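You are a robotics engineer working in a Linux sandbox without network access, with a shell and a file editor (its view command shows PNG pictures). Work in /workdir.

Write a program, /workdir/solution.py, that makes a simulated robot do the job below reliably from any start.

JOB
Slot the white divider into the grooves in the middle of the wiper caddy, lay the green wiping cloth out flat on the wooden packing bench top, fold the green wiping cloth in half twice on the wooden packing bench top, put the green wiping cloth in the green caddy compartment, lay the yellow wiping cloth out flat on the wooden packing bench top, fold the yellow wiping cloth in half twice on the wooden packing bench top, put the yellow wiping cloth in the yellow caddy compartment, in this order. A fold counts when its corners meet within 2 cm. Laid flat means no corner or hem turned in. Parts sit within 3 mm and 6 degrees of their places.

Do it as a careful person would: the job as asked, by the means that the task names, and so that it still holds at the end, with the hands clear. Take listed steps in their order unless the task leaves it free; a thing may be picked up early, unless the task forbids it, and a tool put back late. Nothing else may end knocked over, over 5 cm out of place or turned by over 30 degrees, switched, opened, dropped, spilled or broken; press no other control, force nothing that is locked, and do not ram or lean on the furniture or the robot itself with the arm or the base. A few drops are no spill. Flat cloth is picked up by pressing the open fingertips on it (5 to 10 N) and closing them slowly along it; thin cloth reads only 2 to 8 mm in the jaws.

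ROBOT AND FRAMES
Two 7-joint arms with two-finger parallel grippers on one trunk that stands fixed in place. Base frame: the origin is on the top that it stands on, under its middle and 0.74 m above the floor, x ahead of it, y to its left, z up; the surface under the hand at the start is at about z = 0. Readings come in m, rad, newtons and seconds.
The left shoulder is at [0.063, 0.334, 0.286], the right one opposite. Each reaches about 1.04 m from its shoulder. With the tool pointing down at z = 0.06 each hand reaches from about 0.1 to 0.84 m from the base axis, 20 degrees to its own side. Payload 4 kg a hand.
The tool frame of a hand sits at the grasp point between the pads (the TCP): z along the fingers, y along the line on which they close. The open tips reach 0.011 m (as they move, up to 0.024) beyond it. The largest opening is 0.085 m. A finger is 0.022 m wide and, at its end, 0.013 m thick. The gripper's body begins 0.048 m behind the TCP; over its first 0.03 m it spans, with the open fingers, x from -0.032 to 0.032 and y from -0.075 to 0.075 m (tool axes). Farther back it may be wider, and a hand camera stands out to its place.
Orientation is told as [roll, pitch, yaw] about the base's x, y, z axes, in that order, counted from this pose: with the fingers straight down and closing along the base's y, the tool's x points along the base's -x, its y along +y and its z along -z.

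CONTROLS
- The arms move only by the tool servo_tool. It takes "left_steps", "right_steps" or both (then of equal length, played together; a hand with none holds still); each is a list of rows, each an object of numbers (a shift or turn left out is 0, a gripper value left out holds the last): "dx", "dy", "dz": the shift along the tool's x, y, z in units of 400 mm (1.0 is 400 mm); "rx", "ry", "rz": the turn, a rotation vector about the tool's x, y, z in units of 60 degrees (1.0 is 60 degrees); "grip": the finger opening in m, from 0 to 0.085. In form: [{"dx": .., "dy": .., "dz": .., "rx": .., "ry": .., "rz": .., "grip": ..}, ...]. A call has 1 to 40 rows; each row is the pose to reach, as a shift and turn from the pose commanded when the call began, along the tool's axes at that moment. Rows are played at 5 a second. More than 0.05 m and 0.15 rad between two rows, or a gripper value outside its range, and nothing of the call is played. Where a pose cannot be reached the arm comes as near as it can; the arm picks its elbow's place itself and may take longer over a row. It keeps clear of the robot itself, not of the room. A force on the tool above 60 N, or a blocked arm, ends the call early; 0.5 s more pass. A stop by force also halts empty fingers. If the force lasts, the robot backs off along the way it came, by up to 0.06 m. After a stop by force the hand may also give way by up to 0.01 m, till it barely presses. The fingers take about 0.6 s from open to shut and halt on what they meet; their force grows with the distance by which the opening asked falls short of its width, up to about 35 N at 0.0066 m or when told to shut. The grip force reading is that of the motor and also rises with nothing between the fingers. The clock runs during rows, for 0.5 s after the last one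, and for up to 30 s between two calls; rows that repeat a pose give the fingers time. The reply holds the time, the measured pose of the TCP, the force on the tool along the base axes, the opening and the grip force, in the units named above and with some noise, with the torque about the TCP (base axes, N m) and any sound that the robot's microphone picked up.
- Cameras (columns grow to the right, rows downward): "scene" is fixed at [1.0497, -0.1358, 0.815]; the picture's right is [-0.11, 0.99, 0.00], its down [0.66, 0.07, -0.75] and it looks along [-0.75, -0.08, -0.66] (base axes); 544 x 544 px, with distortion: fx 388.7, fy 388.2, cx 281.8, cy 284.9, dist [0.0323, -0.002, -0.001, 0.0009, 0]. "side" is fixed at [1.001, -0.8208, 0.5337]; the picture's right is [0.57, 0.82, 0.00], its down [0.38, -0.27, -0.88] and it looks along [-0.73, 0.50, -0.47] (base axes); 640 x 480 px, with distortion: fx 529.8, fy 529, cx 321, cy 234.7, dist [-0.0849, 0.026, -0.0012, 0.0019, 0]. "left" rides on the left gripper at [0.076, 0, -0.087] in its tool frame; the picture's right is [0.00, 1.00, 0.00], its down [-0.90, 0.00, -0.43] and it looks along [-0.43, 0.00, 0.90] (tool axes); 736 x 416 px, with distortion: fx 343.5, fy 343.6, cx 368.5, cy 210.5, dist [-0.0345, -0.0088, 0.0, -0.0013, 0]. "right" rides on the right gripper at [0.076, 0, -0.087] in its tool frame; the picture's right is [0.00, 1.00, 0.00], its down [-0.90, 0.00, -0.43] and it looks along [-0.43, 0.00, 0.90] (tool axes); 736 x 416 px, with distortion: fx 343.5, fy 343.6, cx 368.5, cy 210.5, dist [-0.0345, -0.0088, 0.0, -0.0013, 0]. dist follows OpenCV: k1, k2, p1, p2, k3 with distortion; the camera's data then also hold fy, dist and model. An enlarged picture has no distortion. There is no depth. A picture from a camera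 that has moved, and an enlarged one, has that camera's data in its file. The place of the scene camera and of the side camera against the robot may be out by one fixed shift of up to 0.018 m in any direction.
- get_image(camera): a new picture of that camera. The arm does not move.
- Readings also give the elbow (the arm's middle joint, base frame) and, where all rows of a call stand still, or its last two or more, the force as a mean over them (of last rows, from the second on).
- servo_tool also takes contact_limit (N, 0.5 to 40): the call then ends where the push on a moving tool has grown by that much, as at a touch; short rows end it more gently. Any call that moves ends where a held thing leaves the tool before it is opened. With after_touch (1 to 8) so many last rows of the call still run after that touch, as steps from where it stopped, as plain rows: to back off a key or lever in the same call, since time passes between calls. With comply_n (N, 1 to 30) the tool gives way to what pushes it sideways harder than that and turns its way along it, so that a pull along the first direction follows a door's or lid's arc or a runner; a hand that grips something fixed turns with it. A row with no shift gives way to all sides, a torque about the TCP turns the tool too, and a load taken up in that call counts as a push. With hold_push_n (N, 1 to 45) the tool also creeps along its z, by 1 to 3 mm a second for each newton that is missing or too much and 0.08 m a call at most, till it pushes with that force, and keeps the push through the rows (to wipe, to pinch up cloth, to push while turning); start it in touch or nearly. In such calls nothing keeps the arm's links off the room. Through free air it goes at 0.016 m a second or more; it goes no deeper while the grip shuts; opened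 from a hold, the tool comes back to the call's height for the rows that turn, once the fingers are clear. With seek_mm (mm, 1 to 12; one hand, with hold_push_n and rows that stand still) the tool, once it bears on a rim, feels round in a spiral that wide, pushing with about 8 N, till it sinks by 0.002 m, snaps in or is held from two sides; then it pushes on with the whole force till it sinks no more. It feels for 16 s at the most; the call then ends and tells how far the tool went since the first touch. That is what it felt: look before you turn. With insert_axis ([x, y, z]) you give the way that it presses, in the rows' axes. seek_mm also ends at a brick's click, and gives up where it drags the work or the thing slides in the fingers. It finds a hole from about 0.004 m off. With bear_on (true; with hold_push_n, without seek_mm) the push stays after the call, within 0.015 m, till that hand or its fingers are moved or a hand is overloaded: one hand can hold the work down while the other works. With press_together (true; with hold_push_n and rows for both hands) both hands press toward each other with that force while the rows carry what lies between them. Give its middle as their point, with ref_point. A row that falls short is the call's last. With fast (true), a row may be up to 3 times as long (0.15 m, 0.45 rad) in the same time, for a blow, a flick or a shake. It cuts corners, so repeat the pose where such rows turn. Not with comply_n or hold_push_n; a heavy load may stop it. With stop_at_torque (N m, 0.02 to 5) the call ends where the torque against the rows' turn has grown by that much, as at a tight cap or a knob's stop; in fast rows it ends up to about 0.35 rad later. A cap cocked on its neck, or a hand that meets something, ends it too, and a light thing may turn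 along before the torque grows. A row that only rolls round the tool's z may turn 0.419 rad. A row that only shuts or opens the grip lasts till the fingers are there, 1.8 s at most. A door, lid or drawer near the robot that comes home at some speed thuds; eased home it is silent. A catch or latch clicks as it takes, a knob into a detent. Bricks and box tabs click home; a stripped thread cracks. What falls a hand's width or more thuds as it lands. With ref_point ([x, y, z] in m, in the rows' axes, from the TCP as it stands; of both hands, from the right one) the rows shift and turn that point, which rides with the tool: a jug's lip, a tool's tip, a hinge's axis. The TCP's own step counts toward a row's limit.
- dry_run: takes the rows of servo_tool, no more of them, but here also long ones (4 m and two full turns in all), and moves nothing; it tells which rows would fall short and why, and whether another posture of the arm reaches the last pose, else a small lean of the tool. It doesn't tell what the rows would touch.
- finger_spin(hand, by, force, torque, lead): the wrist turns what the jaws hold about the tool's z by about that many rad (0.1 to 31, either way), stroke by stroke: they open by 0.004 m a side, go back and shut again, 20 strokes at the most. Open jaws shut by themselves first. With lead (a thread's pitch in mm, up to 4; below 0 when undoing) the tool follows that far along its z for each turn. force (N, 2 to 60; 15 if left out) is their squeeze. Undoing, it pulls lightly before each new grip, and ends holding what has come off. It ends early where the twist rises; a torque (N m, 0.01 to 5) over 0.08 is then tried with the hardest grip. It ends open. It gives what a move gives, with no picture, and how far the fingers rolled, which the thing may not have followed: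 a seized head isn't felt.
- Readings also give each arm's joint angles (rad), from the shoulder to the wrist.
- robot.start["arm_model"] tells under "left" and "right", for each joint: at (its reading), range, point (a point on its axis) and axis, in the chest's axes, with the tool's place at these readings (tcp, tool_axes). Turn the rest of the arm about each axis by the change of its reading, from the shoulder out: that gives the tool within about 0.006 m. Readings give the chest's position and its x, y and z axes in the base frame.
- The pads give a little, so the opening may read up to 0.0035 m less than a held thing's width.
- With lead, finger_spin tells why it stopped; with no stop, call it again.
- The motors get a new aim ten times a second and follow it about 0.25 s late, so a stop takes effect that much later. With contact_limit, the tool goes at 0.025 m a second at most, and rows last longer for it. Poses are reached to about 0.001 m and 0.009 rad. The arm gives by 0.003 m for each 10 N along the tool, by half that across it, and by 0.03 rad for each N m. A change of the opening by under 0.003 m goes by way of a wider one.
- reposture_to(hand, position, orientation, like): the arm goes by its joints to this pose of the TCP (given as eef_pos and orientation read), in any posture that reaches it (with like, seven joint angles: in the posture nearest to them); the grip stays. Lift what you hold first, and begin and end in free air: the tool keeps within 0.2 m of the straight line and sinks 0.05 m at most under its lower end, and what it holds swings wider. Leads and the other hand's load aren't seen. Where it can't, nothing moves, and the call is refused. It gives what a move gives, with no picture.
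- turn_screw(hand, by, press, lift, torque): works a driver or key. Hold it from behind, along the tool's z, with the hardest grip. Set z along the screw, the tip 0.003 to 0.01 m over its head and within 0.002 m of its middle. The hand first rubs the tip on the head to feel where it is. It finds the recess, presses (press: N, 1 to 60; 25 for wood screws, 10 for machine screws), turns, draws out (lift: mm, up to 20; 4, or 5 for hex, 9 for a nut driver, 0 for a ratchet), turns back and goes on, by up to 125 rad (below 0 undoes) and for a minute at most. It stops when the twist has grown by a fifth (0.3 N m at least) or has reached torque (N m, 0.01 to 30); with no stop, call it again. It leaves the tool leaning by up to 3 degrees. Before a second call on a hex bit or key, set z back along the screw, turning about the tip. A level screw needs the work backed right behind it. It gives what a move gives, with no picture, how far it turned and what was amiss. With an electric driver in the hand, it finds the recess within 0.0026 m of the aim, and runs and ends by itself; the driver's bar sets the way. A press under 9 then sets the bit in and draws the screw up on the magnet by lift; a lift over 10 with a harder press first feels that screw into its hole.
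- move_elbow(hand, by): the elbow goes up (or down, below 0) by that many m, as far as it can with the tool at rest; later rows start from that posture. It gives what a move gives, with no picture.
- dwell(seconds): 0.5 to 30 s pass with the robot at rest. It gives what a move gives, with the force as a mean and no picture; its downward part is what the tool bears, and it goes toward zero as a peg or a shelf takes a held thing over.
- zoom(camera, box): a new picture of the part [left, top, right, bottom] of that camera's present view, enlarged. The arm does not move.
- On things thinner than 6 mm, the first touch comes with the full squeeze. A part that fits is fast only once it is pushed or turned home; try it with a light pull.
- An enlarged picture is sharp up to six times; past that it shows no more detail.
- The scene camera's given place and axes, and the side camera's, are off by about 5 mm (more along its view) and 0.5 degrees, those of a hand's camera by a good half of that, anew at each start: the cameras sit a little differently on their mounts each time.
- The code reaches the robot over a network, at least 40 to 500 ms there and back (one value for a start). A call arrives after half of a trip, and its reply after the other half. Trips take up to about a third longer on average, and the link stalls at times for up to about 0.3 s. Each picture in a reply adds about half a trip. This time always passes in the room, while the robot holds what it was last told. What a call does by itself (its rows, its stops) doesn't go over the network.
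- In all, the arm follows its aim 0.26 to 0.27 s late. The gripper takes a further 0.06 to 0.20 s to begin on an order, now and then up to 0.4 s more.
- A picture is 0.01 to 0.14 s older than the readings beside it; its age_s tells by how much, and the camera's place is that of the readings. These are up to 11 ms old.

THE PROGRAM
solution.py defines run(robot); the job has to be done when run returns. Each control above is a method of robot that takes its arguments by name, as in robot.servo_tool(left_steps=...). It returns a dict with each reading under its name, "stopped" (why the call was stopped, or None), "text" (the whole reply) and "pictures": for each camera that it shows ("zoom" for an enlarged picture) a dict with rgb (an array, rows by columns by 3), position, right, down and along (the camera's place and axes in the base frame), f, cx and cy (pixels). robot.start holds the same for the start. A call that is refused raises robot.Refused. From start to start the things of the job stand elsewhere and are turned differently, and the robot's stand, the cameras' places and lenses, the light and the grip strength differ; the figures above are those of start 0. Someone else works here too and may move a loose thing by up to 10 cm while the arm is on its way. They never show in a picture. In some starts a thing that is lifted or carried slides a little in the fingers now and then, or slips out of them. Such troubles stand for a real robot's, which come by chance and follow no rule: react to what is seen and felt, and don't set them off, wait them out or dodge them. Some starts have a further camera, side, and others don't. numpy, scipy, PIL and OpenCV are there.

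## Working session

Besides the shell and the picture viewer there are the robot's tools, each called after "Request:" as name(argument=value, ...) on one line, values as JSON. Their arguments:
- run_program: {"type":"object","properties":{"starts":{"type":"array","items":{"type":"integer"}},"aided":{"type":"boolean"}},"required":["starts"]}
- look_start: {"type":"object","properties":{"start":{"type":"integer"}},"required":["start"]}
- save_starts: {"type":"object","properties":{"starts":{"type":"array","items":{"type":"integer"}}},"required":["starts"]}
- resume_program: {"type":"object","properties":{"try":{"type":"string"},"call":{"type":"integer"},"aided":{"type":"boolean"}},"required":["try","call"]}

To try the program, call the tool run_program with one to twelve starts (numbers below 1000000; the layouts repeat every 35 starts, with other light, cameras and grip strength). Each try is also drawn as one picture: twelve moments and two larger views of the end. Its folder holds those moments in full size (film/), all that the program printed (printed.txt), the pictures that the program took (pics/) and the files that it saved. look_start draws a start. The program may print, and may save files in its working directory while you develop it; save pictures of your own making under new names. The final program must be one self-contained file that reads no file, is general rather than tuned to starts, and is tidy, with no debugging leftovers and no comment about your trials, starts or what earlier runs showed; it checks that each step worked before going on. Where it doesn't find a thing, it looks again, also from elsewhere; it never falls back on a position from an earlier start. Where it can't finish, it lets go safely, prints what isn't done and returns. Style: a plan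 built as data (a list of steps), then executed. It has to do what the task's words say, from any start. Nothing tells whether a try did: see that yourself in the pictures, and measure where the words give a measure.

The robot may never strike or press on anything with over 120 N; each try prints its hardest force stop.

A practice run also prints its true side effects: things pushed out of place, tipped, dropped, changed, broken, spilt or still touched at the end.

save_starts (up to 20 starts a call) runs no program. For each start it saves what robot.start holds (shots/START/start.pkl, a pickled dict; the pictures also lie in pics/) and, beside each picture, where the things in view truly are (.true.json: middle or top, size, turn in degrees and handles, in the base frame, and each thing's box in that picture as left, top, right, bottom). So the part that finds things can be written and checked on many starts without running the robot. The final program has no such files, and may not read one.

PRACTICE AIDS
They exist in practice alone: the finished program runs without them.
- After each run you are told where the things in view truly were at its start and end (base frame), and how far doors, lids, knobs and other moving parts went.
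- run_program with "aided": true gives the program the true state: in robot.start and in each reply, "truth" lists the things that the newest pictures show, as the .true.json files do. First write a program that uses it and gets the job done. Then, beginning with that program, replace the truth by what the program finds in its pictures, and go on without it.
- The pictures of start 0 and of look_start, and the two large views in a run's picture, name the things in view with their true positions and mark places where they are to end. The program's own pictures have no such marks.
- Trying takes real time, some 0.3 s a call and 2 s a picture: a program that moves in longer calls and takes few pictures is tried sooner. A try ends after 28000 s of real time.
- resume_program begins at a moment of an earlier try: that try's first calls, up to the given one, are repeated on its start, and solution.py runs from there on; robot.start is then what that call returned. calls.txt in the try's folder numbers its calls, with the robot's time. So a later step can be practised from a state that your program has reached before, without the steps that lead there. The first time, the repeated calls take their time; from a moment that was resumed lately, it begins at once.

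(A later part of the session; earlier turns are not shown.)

View /workdir/view/m0.png

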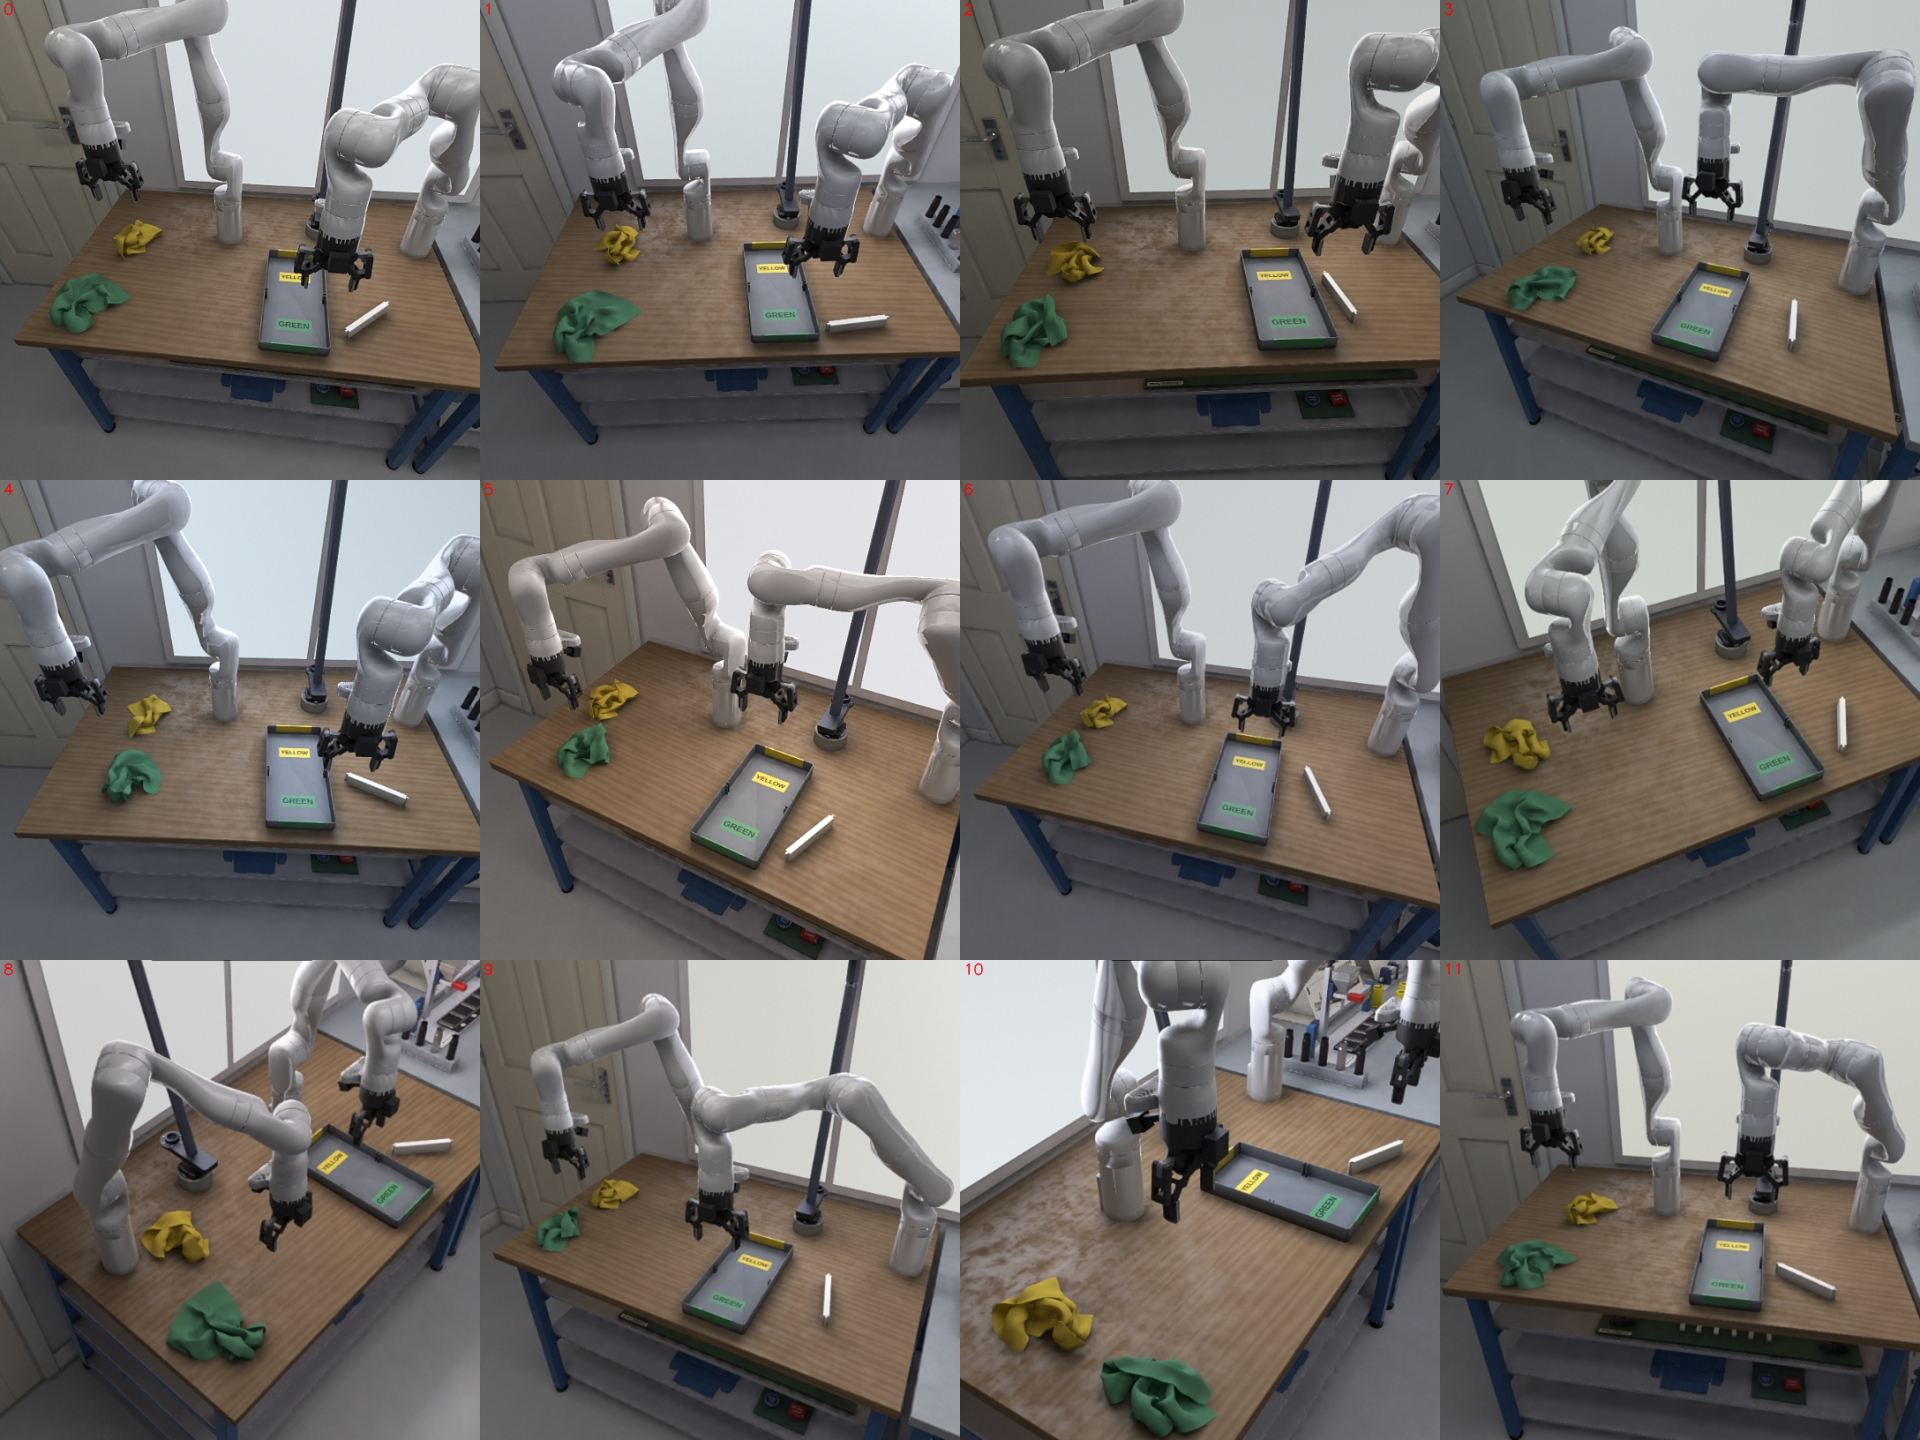

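View /workdir/view/m2.png

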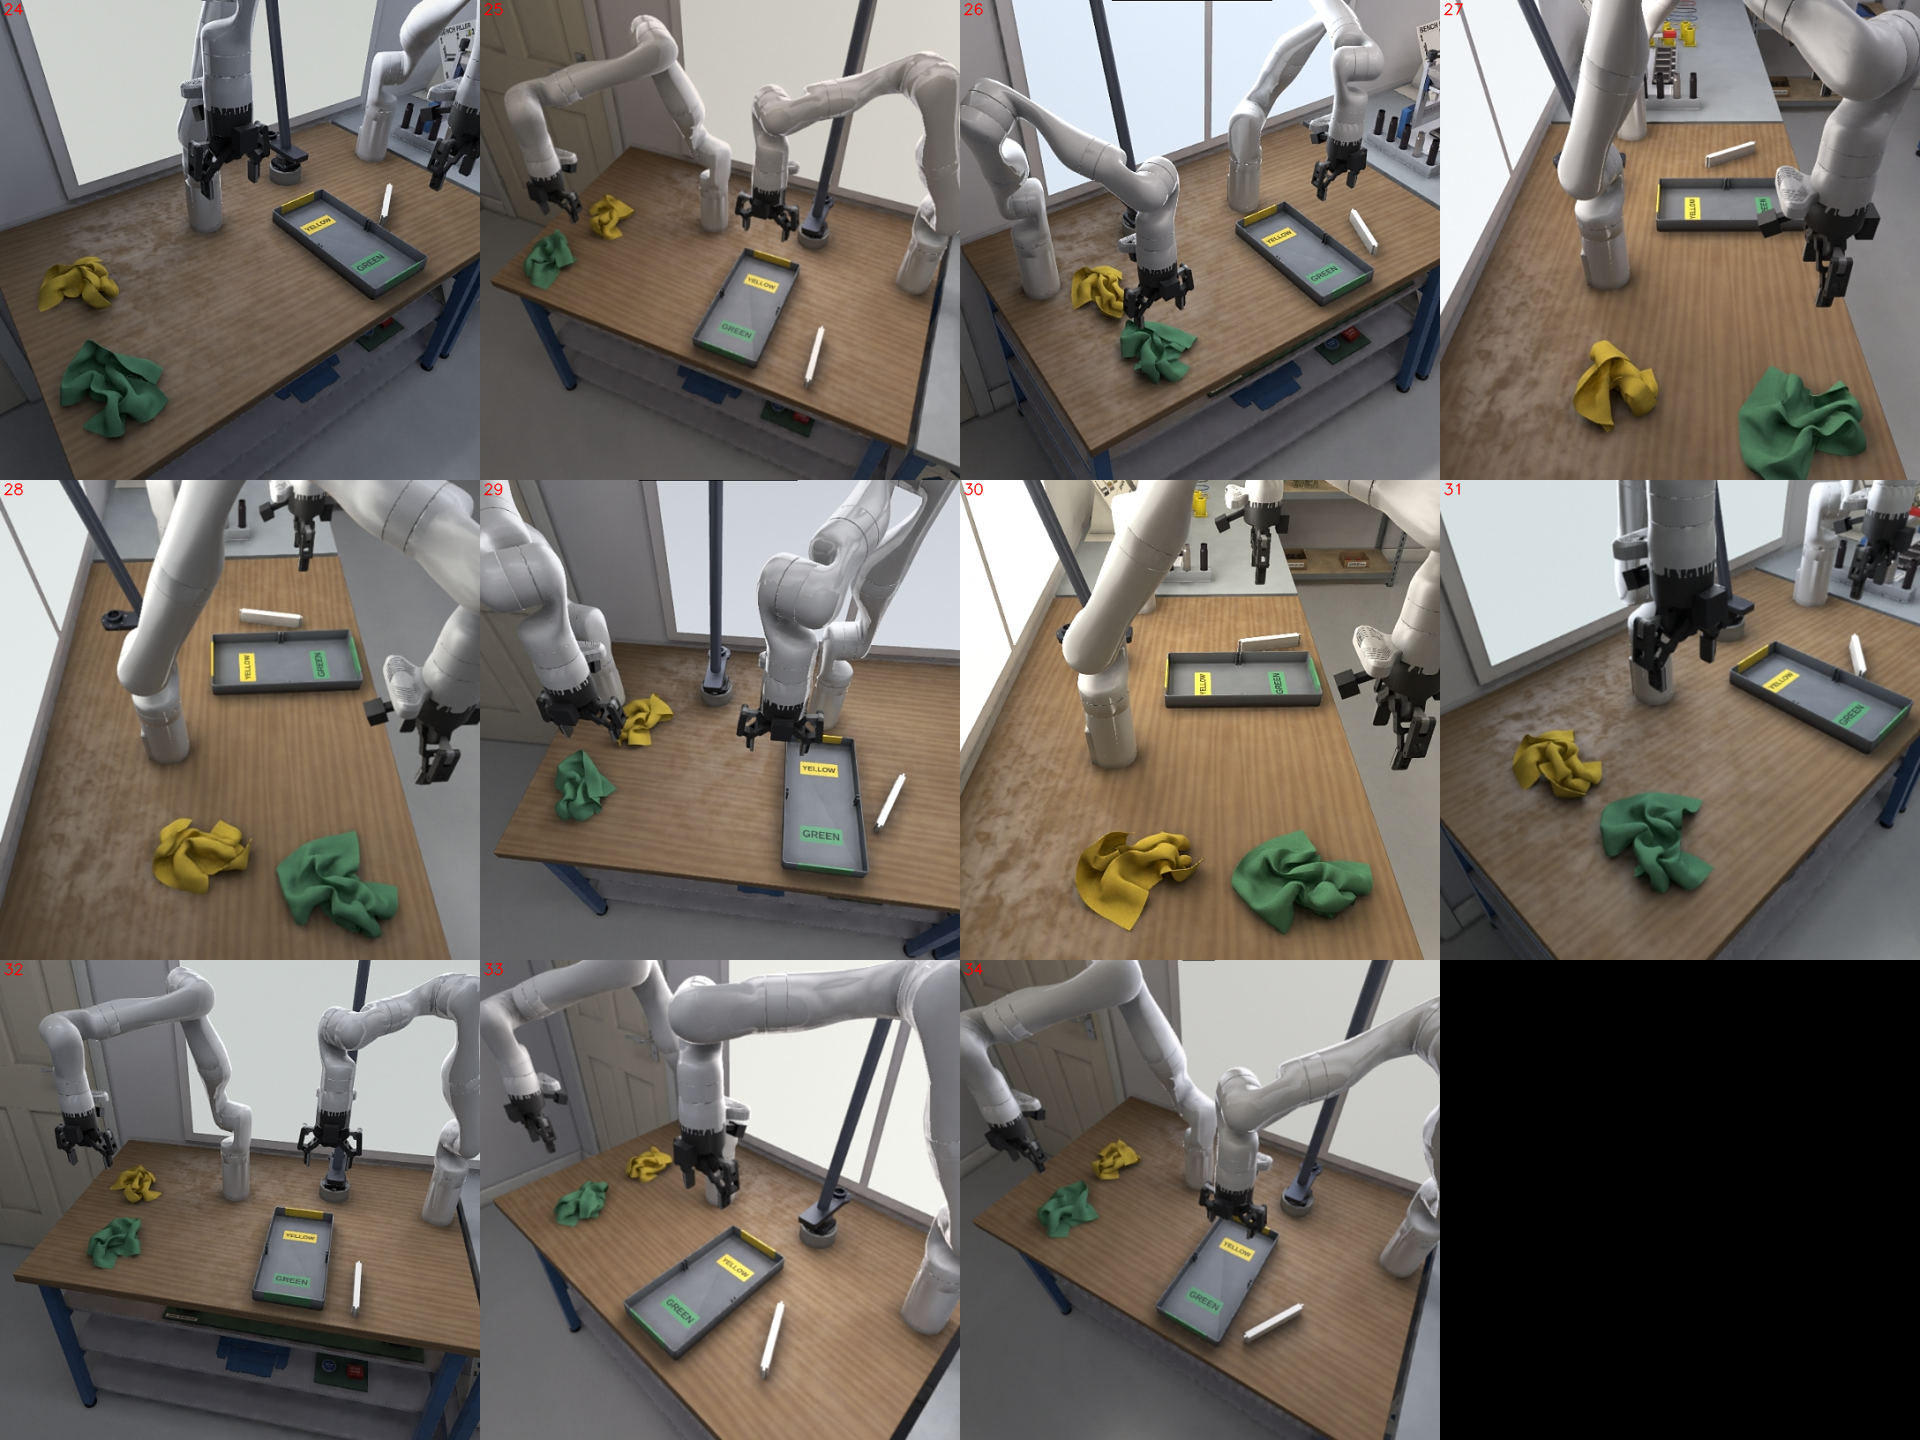

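```bash
cd /workdir; python3 -c "
import json,glob,pickle,numpy as np
for f in glob.glob('shots/6/pics/*.true.json'):
    for x in json.load(open(f))['things']:
        if 'cross' in x['name']: print(f,x)
for i in range(35):
    s=pickle.load(open(f'shots/{i}/start.pkl','rb'))
    p=s['pictures']
    print(i,[(c,np.round(p[c]['position'],2).tolist(),p[c]['f'],p[c]['rgb'].shape[:2],p[c]['model']) for c in ('scene','side')],p['left']['f'],p['right']['f'],p['left']['rgb'].shape, s['left_orientation'],s['right_orientation'])
"
```

```text
shots/6/pics/000_side.true.json {'name': 'white crossbar', 'centre': [0.402, -0.059, -0.199], 'size': [0.013, 0.056, 0.021], 'yaw': 93.0, 'tilt': 0, 'foot_top_z': [-0.21, -0.189], 'box': [471, 389, 502, 410]}
shots/6/pics/000_side.true.json {'name': 'white crossbar', 'centre': [0.402, -0.007, -0.199], 'size': [0.013, 0.056, 0.021], 'yaw': 86.0, 'tilt': 0, 'foot_top_z': [-0.21, -0.189], 'box': [491, 380, 519, 402]}
shots/6/pics/000_side.true.json {'name': 'white crossbar', 'centre': [0.402, -0.111, -0.199], 'size': [0.013, 0.056, 0.021], 'yaw': 90.0, 'tilt': 0, 'foot_top_z': [-0.21, -0.189], 'box': [453, 396, 482, 419]}
shots/6/pics/000_scene.true.json {'name': 'white crossbar', 'centre': [0.402, -0.059, -0.199], 'size': [0.013, 0.056, 0.021], 'yaw': 93.0, 'tilt': 0, 'foot_top_z': [-0.21, -0.189]}
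shots/6/pics/000_scene.true.json {'name': 'white crossbar', 'centre': [0.402, -0.007, -0.199], 'size': [0.013, 0.056, 0.021], 'yaw': 86.0, 'tilt': 0, 'foot_top_z': [-0.21, -0.189]}
shots/6/pics/000_scene.true.json {'name': 'white crossbar', 'centre': [0.402, -0.111, -0.199], 'size': [0.013, 0.056, 0.021], 'yaw': 90.0, 'tilt': 0, 'foot_top_z': [-0.21, -0.189]}
shots/6/pics/000_right.true.json {'name': 'white crossbar', 'centre': [0.402, -0.059, -0.199], 'size': [0.013, 0.056, 0.021], 'yaw': 93.0, 'tilt': 0, 'foot_top_z': [-0.21, -0.189]}
shots/6/pics/000_right.true.json {'name': 'white crossbar', 'centre': [0.402, -0.007, -0.199], 'size': [0.013, 0.056, 0.021], 'yaw': 86.0, 'tilt': 0, 'foot_top_z': [-0.21, -0.189]}
shots/6/pics/000_right.true.json {'name': 'white crossbar', 'centre': [0.402, -0.111, -0.199], 'size': [0.013, 0.056, 0.021], 'yaw': 90.0, 'tilt': 0, 'foot_top_z': [-0.21, -0.189]}
shots/6/pics/000_left.true.json {'name': 'white crossbar', 'centre': [0.402, -0.059, -0.199], 'size': [0.013, 0.056, 0.021], 'yaw': 93.0, 'tilt': 0, 'foot_top_z': [-0.21, -0.189]}
shots/6/pics/000_left.true.json {'name': 'white crossbar', 'centre': [0.402, -0.007, -0.199], 'size': [0.013, 0.056, 0.021], 'yaw': 86.0, 'tilt': 0, 'foot_top_z': [-0.21, -0.189]}
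shots/6/pics/000_left.true.json {'name': 'white crossbar', 'centre': [0.402, -0.111, -0.199], 'size': [0.013, 0.056, 0.021], 'yaw': 90.0, 'tilt': 0, 'foot_top_z': [-0.21, -0.189]}
0 [('scene', [1.05, -0.14, 0.82], 388.7, (544, 544), 'radial'), ('side', [1.0, -0.82, 0.53], 529.8, (480, 640), 'radial')] 343.5 343.5 (416, 736, 3) [0.0, 0.0, 0.0] [0.0, 0.0, 0.0]
1 [('scene', [1.03, -0.25, 0.84], 388.2, (544, 544), 'radial'), ('side', [0.21, -1.19, 0.48], 580.3, (480, 640), 'radial')] 343.5 343.5 (416, 736, 3) [0.0, 0.0, 0.0] [0.0, 0.0, 0.0]
2 [('scene', [1.11, -0.32, 0.7], 413.6, (544, 544), 'radial'), ('side', [1.48, 0.23, 0.5], 580.4, (480, 640), 'radial')] 343.5 343.5 (416, 736, 3) [0.0, 0.0, 0.0] [0.0, 0.0, 0.0]
3 [('scene', [1.09, 0.16, 0.68], 381.6, (544, 544), 'radial'), ('side', [1.37, -0.99, 0.44], 600.0, (480, 640), 'radial')] 343.5 343.5 (416, 736, 3) [0.003, 0.002, 0.0] [0.0, 0.0, 0.0]
4 [('scene', [1.03, -0.19, 0.86], 391.5, (544, 544), 'radial'), ('side', [0.91, -0.97, 0.4], 540.1, (480, 640), 'radial')] 343.5 343.5 (416, 736, 3) [0.0, 0.0, 0.0] [0.0, 0.0, 0.0]
5 [('scene', [1.17, 0.28, 1.03], 562.8, (544, 544), 'radial'), ('side', [1.11, -0.74, 0.35], 526.4, (480, 640), 'radial')] 343.5 343.5 (416, 736, 3) [0.003, 0.002, 0.0] [0.0, 0.0, 0.0]
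6 [('scene', [1.03, -0.01, 0.81], 389.7, (544, 544), 'radial'), ('side', [1.03, -0.87, 0.33], 592.3, (480, 640), 'radial')] 343.5 343.5 (416, 736, 3) [0.0, 0.0, 0.0] [0.0, 0.0, 0.0]
7 [('scene', [1.11, -0.61, 1.18], 612.5, (544, 544), 'radial'), ('side', [0.8, -1.03, 0.46], 552.2, (480, 640), 'radial')] 343.5 343.5 (416, 736, 3) [0.0, 0.0, 0.0] [0.0, 0.0, 0.0]
8 [('scene', [0.99, -0.85, 1.39], 748.9, (544, 544), 'radial'), ('side', [1.19, -0.66, 0.64], 600.0, (480, 640), 'radial')] 343.5 343.5 (416, 736, 3) [0.0, 0.0, 0.0] [0.0, 0.0, 0.0]
9 [('scene', [1.29, 0.35, 0.93], 528.8, (544, 544), 'radial'), ('side', [0.09, -1.16, 0.49], 516.1, (480, 640), 'radial')] 343.5 343.5 (416, 736, 3) [0.0, 0.0, 0.0] [0.0, 0.0, 0.0]
10 [('scene', [0.86, -1.22, 0.9], 748.9, (544, 544), 'radial'), ('side', [1.21, -0.59, 0.33], 446.1, (480, 640), 'radial')] 343.5 343.5 (416, 736, 3) [0.0, 0.0, 0.0] [0.0, 0.0, 0.0]
11 [('scene', [1.44, -0.03, 0.84], 526.9, (544, 544), 'radial'), ('side', [0.27, -1.18, 0.5], 548.3, (480, 640), 'radial')] 343.5 343.5 (416, 736, 3) [0.0, 0.0, 0.0] [0.0, 0.0, 0.0]
12 [('scene', [0.16, -1.4, 0.86], 748.9, (544, 544), 'radial'), ('side', [1.24, -0.42, 0.39], 442.5, (480, 640), 'radial')] 343.5 343.5 (416, 736, 3) [0.0, 0.0, 0.0] [0.0, 0.0, 0.0]
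13 [('scene', [0.98, 0.54, 1.07], 595.1, (544, 544), 'radial'), ('side', [0.78, 0.65, 0.34], 520.2, (480, 640), 'radial')] 343.5 343.5 (416, 736, 3) [-0.002, 0.0, 0.0] [0.0, 0.0, 0.0]
14 [('scene', [1.04, 0.22, 0.72], 418.0, (544, 544), 'radial'), ('side', [0.42, -0.77, 0.53], 483.9, (480, 640), 'radial')] 343.5 343.5 (416, 736, 3) [0.0, 0.0, 0.0] [0.0, -0.002, -0.002]
15 [('scene', [1.27, 0.34, 0.92], 543.6, (544, 544), 'radial'), ('side', [0.86, 0.57, 0.42], 505.7, (480, 640), 'radial')] 343.5 343.5 (416, 736, 3) [0.0, 0.0, 0.0] [0.0, 0.0, 0.0]
16 [('scene', [1.17, -1.01, 0.82], 681.5, (544, 544), 'radial'), ('side', [1.44, 0.34, 0.51], 584.2, (480, 640), 'radial')] 343.5 343.5 (416, 736, 3) [0.0, 0.0, 0.0] [0.0, 0.0, 0.0]
17 [('scene', [0.19, -1.1, 0.67], 598.7, (544, 544), 'radial'), ('side', [1.1, -1.23, 0.58], 600.0, (480, 640), 'radial')] 343.5 343.5 (416, 736, 3) [0.0, 0.0, 0.0] [0.0, 0.0, 0.0]
18 [('scene', [1.12, -0.07, 0.7], 380.3, (544, 544), 'radial'), ('side', [1.16, -0.62, 0.44], 477.1, (480, 640), 'radial')] 343.5 343.5 (416, 736, 3) [0.0, 0.0, 0.0] [0.0, 0.0, 0.0]
19 [('scene', [0.27, -1.0, 0.82], 514.3, (544, 544), 'radial'), ('side', [1.22, -0.35, 0.46], 451.6, (480, 640), 'radial')] 343.5 343.5 (416, 736, 3) [0.0, 0.0, 0.0] [0.0, 0.0, 0.0]
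20 [('scene', [1.17, -0.44, 1.18], 604.4, (544, 544), 'radial'), ('side', [1.01, -0.82, 0.52], 548.8, (480, 640), 'radial')] 343.5 343.5 (416, 736, 3) [0.0, 0.0, 0.0] [0.0, 0.0, 0.0]
21 [('scene', [0.99, -0.03, 0.88], 380.8, (544, 544), 'radial'), ('side', [1.34, 0.48, 0.69], 594.0, (480, 640), 'radial')] 343.5 343.5 (416, 736, 3) [-0.002, 0.0, 0.0] [0.0, 0.0, 0.0]
22 [('scene', [0.25, -0.97, 0.86], 478.1, (544, 544), 'radial'), ('side', [0.9, -0.91, 0.59], 520.0, (480, 640), 'radial')] 343.5 343.5 (416, 736, 3) [0.0, 0.0, 0.0] [0.0, 0.0, 0.0]
23 [('scene', [1.09, 0.08, 0.67], 398.1, (544, 544), 'radial'), ('side', [0.89, -0.55, 0.44], 536.1, (480, 640), 'radial')] 343.5 343.5 (416, 736, 3) [0.0, 0.0, 0.0] [0.0, 0.0, 0.0]
24 [('scene', [0.91, -0.78, 0.73], 490.3, (544, 544), 'radial'), ('side', [-0.03, -1.13, 0.5], 531.9, (480, 640), 'radial')] 343.5 343.5 (416, 736, 3) [0.0, 0.0, 0.0] [0.0, 0.0, 0.0]
25 [('scene', [1.16, 0.21, 1.12], 543.6, (544, 544), 'radial'), ('side', [0.8, 0.62, 0.42], 563.9, (480, 640), 'radial')] 343.5 343.5 (416, 736, 3) [0.0, 0.0, 0.0] [0.0, 0.0, 0.0]
26 [('scene', [1.35, -0.69, 1.2], 748.9, (544, 544), 'radial'), ('side', [1.11, 0.12, 0.55], 435.7, (480, 640), 'radial')] 343.5 343.5 (416, 736, 3) [0.0, -0.002, 0.0] [0.0, 0.0, 0.0]
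27 [('scene', [0.24, -1.06, 0.75], 523.2, (544, 544), 'radial'), ('side', [0.79, 0.68, 0.34], 538.0, (480, 640), 'radial')] 343.5 343.5 (416, 736, 3) [0.0, 0.0, 0.0] [0.0, 0.0, 0.0]
28 [('scene', [0.23, -0.93, 0.9], 517.9, (544, 544), 'radial'), ('side', [1.22, 0.01, 0.35], 429.5, (480, 640), 'radial')] 343.5 343.5 (416, 736, 3) [0.0, 0.0, 0.0] [0.0, 0.0, 0.0]
29 [('scene', [0.85, 0.16, 0.89], 435.0, (544, 544), 'radial'), ('side', [1.36, 0.65, 0.47], 600.0, (480, 640), 'radial')] 343.5 343.5 (416, 736, 3) [0.0, 0.0, 0.0] [0.0, 0.0, 0.0]
30 [('scene', [0.25, -1.07, 0.73], 547.7, (544, 544), 'radial'), ('side', [1.03, 0.34, 0.45], 457.1, (480, 640), 'radial')] 343.5 343.5 (416, 736, 3) [0.0, 0.0, 0.0] [0.0, 0.0, 0.0]
31 [('scene', [0.76, -0.93, 0.7], 551.0, (544, 544), 'radial'), ('side', [1.03, 0.41, 0.33], 449.2, (480, 640), 'radial')] 343.5 343.5 (416, 736, 3) [0.0, 0.0, 0.0] [0.0, 0.0, 0.0]
32 [('scene', [1.35, -0.01, 0.94], 535.5, (544, 544), 'radial'), ('side', [1.1, -0.65, 0.55], 496.7, (480, 640), 'radial')] 343.5 343.5 (416, 736, 3) [0.0, 0.0, 0.0] [0.0, 0.0, 0.0]
33 [('scene', [0.78, 0.4, 0.8], 453.6, (544, 544), 'radial'), ('side', [1.2, -0.56, 0.39], 475.7, (480, 640), 'radial')] 343.5 343.5 (416, 736, 3) [0.0, 0.0, 0.0] [0.0, 0.0, 0.0]
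34 [('scene', [0.82, 0.14, 0.93], 416.2, (544, 544), 'radial'), ('side', [1.09, 0.3, 0.38], 443.1, (480, 640), 'radial')] 343.5 343.5 (416, 736, 3) [0.0, 0.0, 0.0] [0.0, 0.0, 0.0]
```

```bash
cd /workdir; mkdir -p src; cat > src/base0.py <<'E'
import time
import numpy as np
import cv2
from scipy.spatial.transform import Rotation as Rot

R0 = np.diag([-1.0, 1.0, -1.0])
HANDS = ("left", "right")
BASE = {"left": np.array([0.06, 0.33]), "right": np.array([0.06, -0.33])}

def unit(v):
    v = np.asarray(v, float)
    return v / max(np.linalg.norm(v), 1e-12)

def rz(a):
    return Rot.from_rotvec([0, 0, a]).as_matrix()

def tool(yaw, tilt=0.0, toward=0.0):
    """fingers down, turned by yaw, then leaned by tilt so that they point toward the azimuth `toward`"""
    axis = np.array([np.sin(toward), -np.cos(toward), 0.0])
    return Rot.from_rotvec(axis * tilt).as_matrix() @ rz(yaw) @ R0

class Bot:
    def __init__(self, robot):
        self.r = robot
        self.last = robot.start
        self.cmd = {h: self.pose(h) for h in HANDS}
        self.grip = {h: None for h in HANDS}
    def pose(self, h):
        return (np.array(self.last[h + "_eef_pos"], float),
                Rot.from_euler("xyz", self.last[h + "_orientation"]).as_matrix() @ R0)
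    def q(self, h):
        return np.array(self.last[h + "_joint angles"])
    def rows(self, h, poses):
        p0, r0 = self.cmd[h]
        out = []
        for p, r, g in poses:
            d = r0.T @ (p - p0) / 0.4
            w = Rot.from_matrix(r0.T @ r).as_rotvec() / np.radians(60)
            row = dict(zip(("dx", "dy", "dz", "rx", "ry", "rz"), map(float, (*d, *w))))
            if g is not None:
                row["grip"] = float(np.clip(g, 0, 0.085))
            out.append(row)
        return out
    def play(self, paths, **kw):
        n = len(next(iter(paths.values())))
        i = 0
        while i < n:
            j = min(n, i + 40)
            for h in paths:
                while j > i + 1 and max(np.linalg.norm(Rot.from_matrix(self.cmd[h][1].T @ x[1]).as_rotvec()) for x in paths[h][i:j]) > 2.8:
                    j -= 1
            t0 = time.time()
            rep = self.r.servo_tool(**{h + "_steps": self.rows(h, paths[h][i:j]) for h in paths}, **kw)
            self.last = rep
            for h in paths:
                p, r, g = paths[h][j - 1]
                mp, mr = self.pose(h)
                e = np.linalg.norm(mp - p), np.linalg.norm(Rot.from_matrix(mr.T @ r).as_rotvec())
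                self.cmd[h] = (p, r)
                if rep["stopped"] or "hold_push_n" in kw or e[0] > 0.006 or e[1] > 0.04:
                    self.cmd[h] = (mp, mr)
                print(f"  t={rep['time_s']:.1f} real={time.time()-t0:.1f} n={j-i} {h} p={np.round(mp,4)} err={e[0]*1000:.1f}mm {e[1]:.3f} f={rep[h+'_ft_force']} gap={rep[h+'_finger_gap']} gf={rep[h+'_finger_force']} q={np.round(self.q(h),2)} stop={rep['stopped']} pics={list(rep.get('pictures') or [])}")
            if rep["stopped"]:
                return rep
            i = j
        return rep
    def move(self, goals, step=0.04, turn=0.13, hold=0, **kw):
        """goals: hand -> (pos, R, grip), None keeps"""
        n = 1
        full = {}
        for h, (p, r, g) in goals.items():
            p0, r0 = self.cmd[h]
            p = p0 if p is None else np.array(p, float)
            r = r0 if r is None else r
            w = Rot.from_matrix(r0.T @ r).as_rotvec()
            full[h] = (p0, r0, p, w, g)
            n = max(n, int(np.ceil(np.linalg.norm(p - p0) / step)), int(np.ceil(np.linalg.norm(w) / turn)))
        ss = list(np.arange(1, n + 1) / n) + [1.0] * hold
        return self.play({h: [(p0 + s * (p - p0), r0 @ Rot.from_rotvec(s * w).as_matrix(), g) for s in ss]
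                          for h, (p0, r0, p, w, g) in full.items()}, **kw)
    def image(self, cam):
        t0 = time.time()
        rep = self.r.get_image(camera=cam)
        print(f"  image {cam} real={time.time()-t0:.1f}")
        self.seen = rep
        return rep["pictures"][cam]
    def zoom(self, cam, box):
        rep = self.r.zoom(camera=cam, box=[int(b) for b in box])
        return rep["pictures"]["zoom"]

def truth(rep, name):
    for t in rep.get("truth", []):
        if t["name"] == name:
            return t

def project(pic, P):
    d = np.atleast_2d(P) - pic["position"]
    z = d @ pic["along"]
    return np.stack([pic["cx"] + pic["f"] * (d @ pic["right"]) / z, pic["cy"] + pic["f"] * (d @ pic["down"]) / z], 1)

def az(h, p):
    d = np.asarray(p)[:2] - BASE[h]
    return np.arctan2(d[1], d[0])

def look_pose(h, target, height, yaw=None):
    a = az(h, target) if yaw is None else yaw - np.pi
    R = tool(a + np.pi, np.radians(25.5), a)
    cam = np.array([target[0], target[1], height])
    return cam - R @ np.array([0.076, 0, -0.087]), R
E
cat > src/exp1.py <<'E'
def run(robot):
    b = Bot(robot)
    print(robot.start.get("truth"))
    div = truth(robot.start, "white divider"); g = truth(robot.start, "green wiping cloth")
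    b.move({"left": ([0.42, 0.1, 0.3], tool(1.2), None), "right": ([0.42, -0.55, 0.3], tool(1.2), None)})
    print(b.last["text"]); print(b.last.keys())
    pl, Rl = look_pose("left", div["centre"], 0.28)
    pr, Rr = look_pose("right", g["centre"], 0.36)
    b.move({"left": (pl, Rl, None), "right": (pr, Rr, None)})
    p = b.image("left"); print(b.seen["text"]); print(b.seen.keys())
    z = b.zoom("left", [218, 60, 518, 360]); print({k: (v.shape if k == "rgb" else v) for k, v in z.items()})
    p = b.image("right")
    z = b.zoom("right", [188, 30, 548, 390]); print({k: (v.shape if k == "rgb" else v) for k, v in z.items()})
    pl, Rl = look_pose("left", [0.345, -0.085], 0.25, yaw=np.pi/2)
    b.move({"left": (pl, Rl, None)})
    p = b.image("left")
    for y in (-0.085 - 0.088, -0.085 + 0.088):
        u = project(p, [0.345, y, 0.025])[0]
        z = b.zoom("left", [u[0] - 45, max(0,u[1] - 45), u[0] + 45, min(415,u[1] + 45)])
    # grasp a corner of the green cloth and lift it
    c = np.array(g["corners"][1]); m = np.array(g["centre"])
    d = unit((m - c) * [1, 1, 0])
    a = np.arctan2(d[1], d[0])
    yaw = a + np.pi / 2
    while yaw - az("right", c) < np.pi / 2: yaw += np.pi
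    while yaw - az("right", c) > 3 * np.pi / 2: yaw -= np.pi
    t = c + d * 0.025
    b.move({"right": ([t[0], t[1], 0.06], tool(yaw), 0.04)})
    b.image("right")
    b.move({"right": ([t[0], t[1], 0.03], None, None)})
    b.move({"right": ([t[0], t[1], 0.0], None, None)}, contact_limit=4)
    print(b.last["text"])
    p0, r0 = b.cmd["right"]
    b.play({"right": [(p0, r0, 0.04)] * 3 + [(p0, r0, x) for x in np.linspace(0.035, 0, 8)] + [(p0, r0, 0)] * 2}, hold_push_n=7)
    print(b.last["text"])
    b.image("right")
    b.move({"right": ([t[0], t[1], 0.15], None, None)})
    b.image("right"); b.image("side")
    b.move({"right": ([0.36, -0.5, 0.5], None, None)})
    robot.dwell(seconds=2)
    b.image("side"); print(truth(b.seen, "green wiping cloth")); b.image("scene"); b.image("right")
    b.move({"right": ([0.36, -0.72, 0.42], None, None)})
    b.move({"right": ([0.36, -0.6, 0.25], None, None)})
    b.move({"right": ([0.36, -0.28, 0.03], None, None)})
    b.move({"right": (None, None, 0.04)})
    pr, Rr = look_pose("right", [0.36, -0.48], 0.45, yaw=np.pi)
    b.move({"right": ([0.36, -0.28, 0.2], None, 0.085)})
    b.move({"right": (pr, Rr, None)})
    b.image("right"); print(truth(b.seen, "green wiping cloth"))
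E
cat src/base0.py src/exp1.py > solution.py
```

```text
(no output)
```

Request:
run_program(starts=[0], aided=true)

```text
start 0: the program ran to its end; ended at 46 s after 31 calls; force stops 0; side effects: none; picture: runs/003_start0/film.png
truly, at the start (base frame, m): white divider middle [0.409, 0.117, 0.018], turned -48.0 degrees; green wiping cloth middle [0.433, -0.723, 0.016]; wooden packing bench top top [0.17, -0.225, 0.0], turned -90.0 degrees; green caddy compartment top [0.44, -0.085, 0.004], turned 90.0 degrees; yellow wiping cloth middle [0.128, -0.664, 0.022]; yellow caddy compartment top [0.25, -0.085, 0.004], turned 90.0 degrees; wiper caddy middle [0.345, -0.085, 0.02], turned 90.0 degrees
truly, at the end (base frame, m): white divider middle [0.409, 0.117, 0.018], turned -48.0 degrees; green wiping cloth middle [0.433, -0.719, 0.015]; wooden packing bench top top [0.17, -0.225, 0.0], turned -90.0 degrees; green caddy compartment top [0.44, -0.085, 0.004], turned 90.0 degrees; yellow wiping cloth middle [0.128, -0.664, 0.022]; yellow caddy compartment top [0.25, -0.085, 0.004], turned 90.0 degrees; wiper caddy middle [0.345, -0.085, 0.02], turned 90.0 degrees; chain kit board middle [0.31, -0.085, -0.215], turned 90.0 degrees
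, -0.349, 0.38, 1.121]
left_elbow: [0.2404, 0.2565, 0.6574]
right_eef_pos: [0.4021, -0.6071, 0.0254]
right_orientation: [0.003, 0.0, -2.867]
right_ft_force: [-0.2, 0.3, 5.7]
right_mean force: [-0.05, -0.24, 6.72]
right_moment: [-0.01, 0.01, -0.02]
right_finger_gap: 0.0
right_finger_force: 28.1
right_joint angles: [-0.815, 0.73, -0.197, 1.874, 0.253, 0.559, 0.726]
right_elbow: [0.2487, -0.5368, 0.5984]
right joints allow a turn about the tool's z of: [5.061, -3.142]
chest position: [0.0, -0.0, 0.2859]
chest axes: [[1.0, 0.0, 0.0001], [0.0, 1.0, -0.0001], [-0.0001, 0.0001, 1.0]]
  image right real=2.6
  t=23.6 real=2.9 n=4 right p=[ 0.3989 -0.6051  0.1475] err=3.2mm 0.002 f=[0.2, -0.1, -0.6] gap=0.0 gf=28.0 q=[-0.87  0.5  -0.27  1.78  0.17  0.88  0.8 ] stop=None pics=[]
  image right real=2.0
  image side real=2.0
  t=27.1 real=3.1 n=10 right p=[ 0.3595 -0.5     0.4973] err=2.7mm 0.000 f=[-0.2, -0.3, -0.4] gap=0.0 gf=28.2 q=[-0.78  0.13 -0.32  1.12  0.04  1.9   0.75] stop=None pics=[]
  image side real=2.1
{'name': 'green wiping cloth', 'centre': [0.433, -0.719, 0.015], 'corners': [[0.534, -0.675, 0.004], [0.392, -0.579, 0.001], [0.312, -0.744, 0.006], [0.393, -0.82, 0.001]], 'top_z': 0.056}
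  image scene real=2.0
  image right real=2.1
  t=33.7 real=2.7 n=6 right p=[ 0.3589 -0.7191  0.417 ] err=3.3mm 0.004 f=[0.6, 0.5, 0.4] gap=0.0 gf=28.4 q=[-1.03  0.46 -0.23  0.92  0.11  1.77  1.12] stop=None pics=[]
  t=36.5 real=2.7 n=6 right p=[ 0.3591 -0.5996  0.2474] err=2.8mm 0.004 f=[-0.1, 0.0, -0.4] gap=0.0 gf=27.8 q=[-0.94  0.3  -0.26  1.72  0.09  1.14  0.92] stop=None pics=[]
  t=39.4 real=3.6 n=10 right p=[ 0.3603 -0.2782  0.0264] err=4.0mm 0.006 f=[0.2, -0.6, -0.7] gap=0.0 gf=28.6 q=[ 0.06  0.58 -0.15  2.31  0.3   0.27 -0.2 ] stop=None pics=[]
  t=40.7 real=1.3 n=1 right p=[ 0.3603 -0.2785  0.0266] err=3.7mm 0.005 f=[0.5, -0.4, 0.6] gap=0.0401 gf=0.1 q=[ 0.05  0.58 -0.15  2.32  0.3   0.27 -0.2 ] stop=None pics=[]
  t=42.5 real=1.6 n=5 right p=[ 0.3597 -0.2798  0.1977] err=2.3mm 0.007 f=[0.1, 0.3, -0.2] gap=0.0852 gf=0.0 q=[-0.14  0.15 -0.35  2.1   0.07  0.9   0.03] stop=None pics=[]
  t=45.4 real=3.0 n=7 right p=[ 0.3287 -0.4787  0.3348] err=4.2mm 0.004 f=[0.3, 0.1, 0.3] gap=0.0852 gf=0.1 q=[-0.52 -0.26  0.23  2.08 -0.28  1.    0.86] stop=None pics=[]
  image right real=1.8
{'name': 'green wiping cloth', 'centre': [0.433, -0.719, 0.015], 'corners': [[0.534, -0.675, 0.004], [0.392, -0.579, 0.001], [0.312, -0.744, 0.006], [0.393, -0.82, 0.001]], 'top_z': 0.056}
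```

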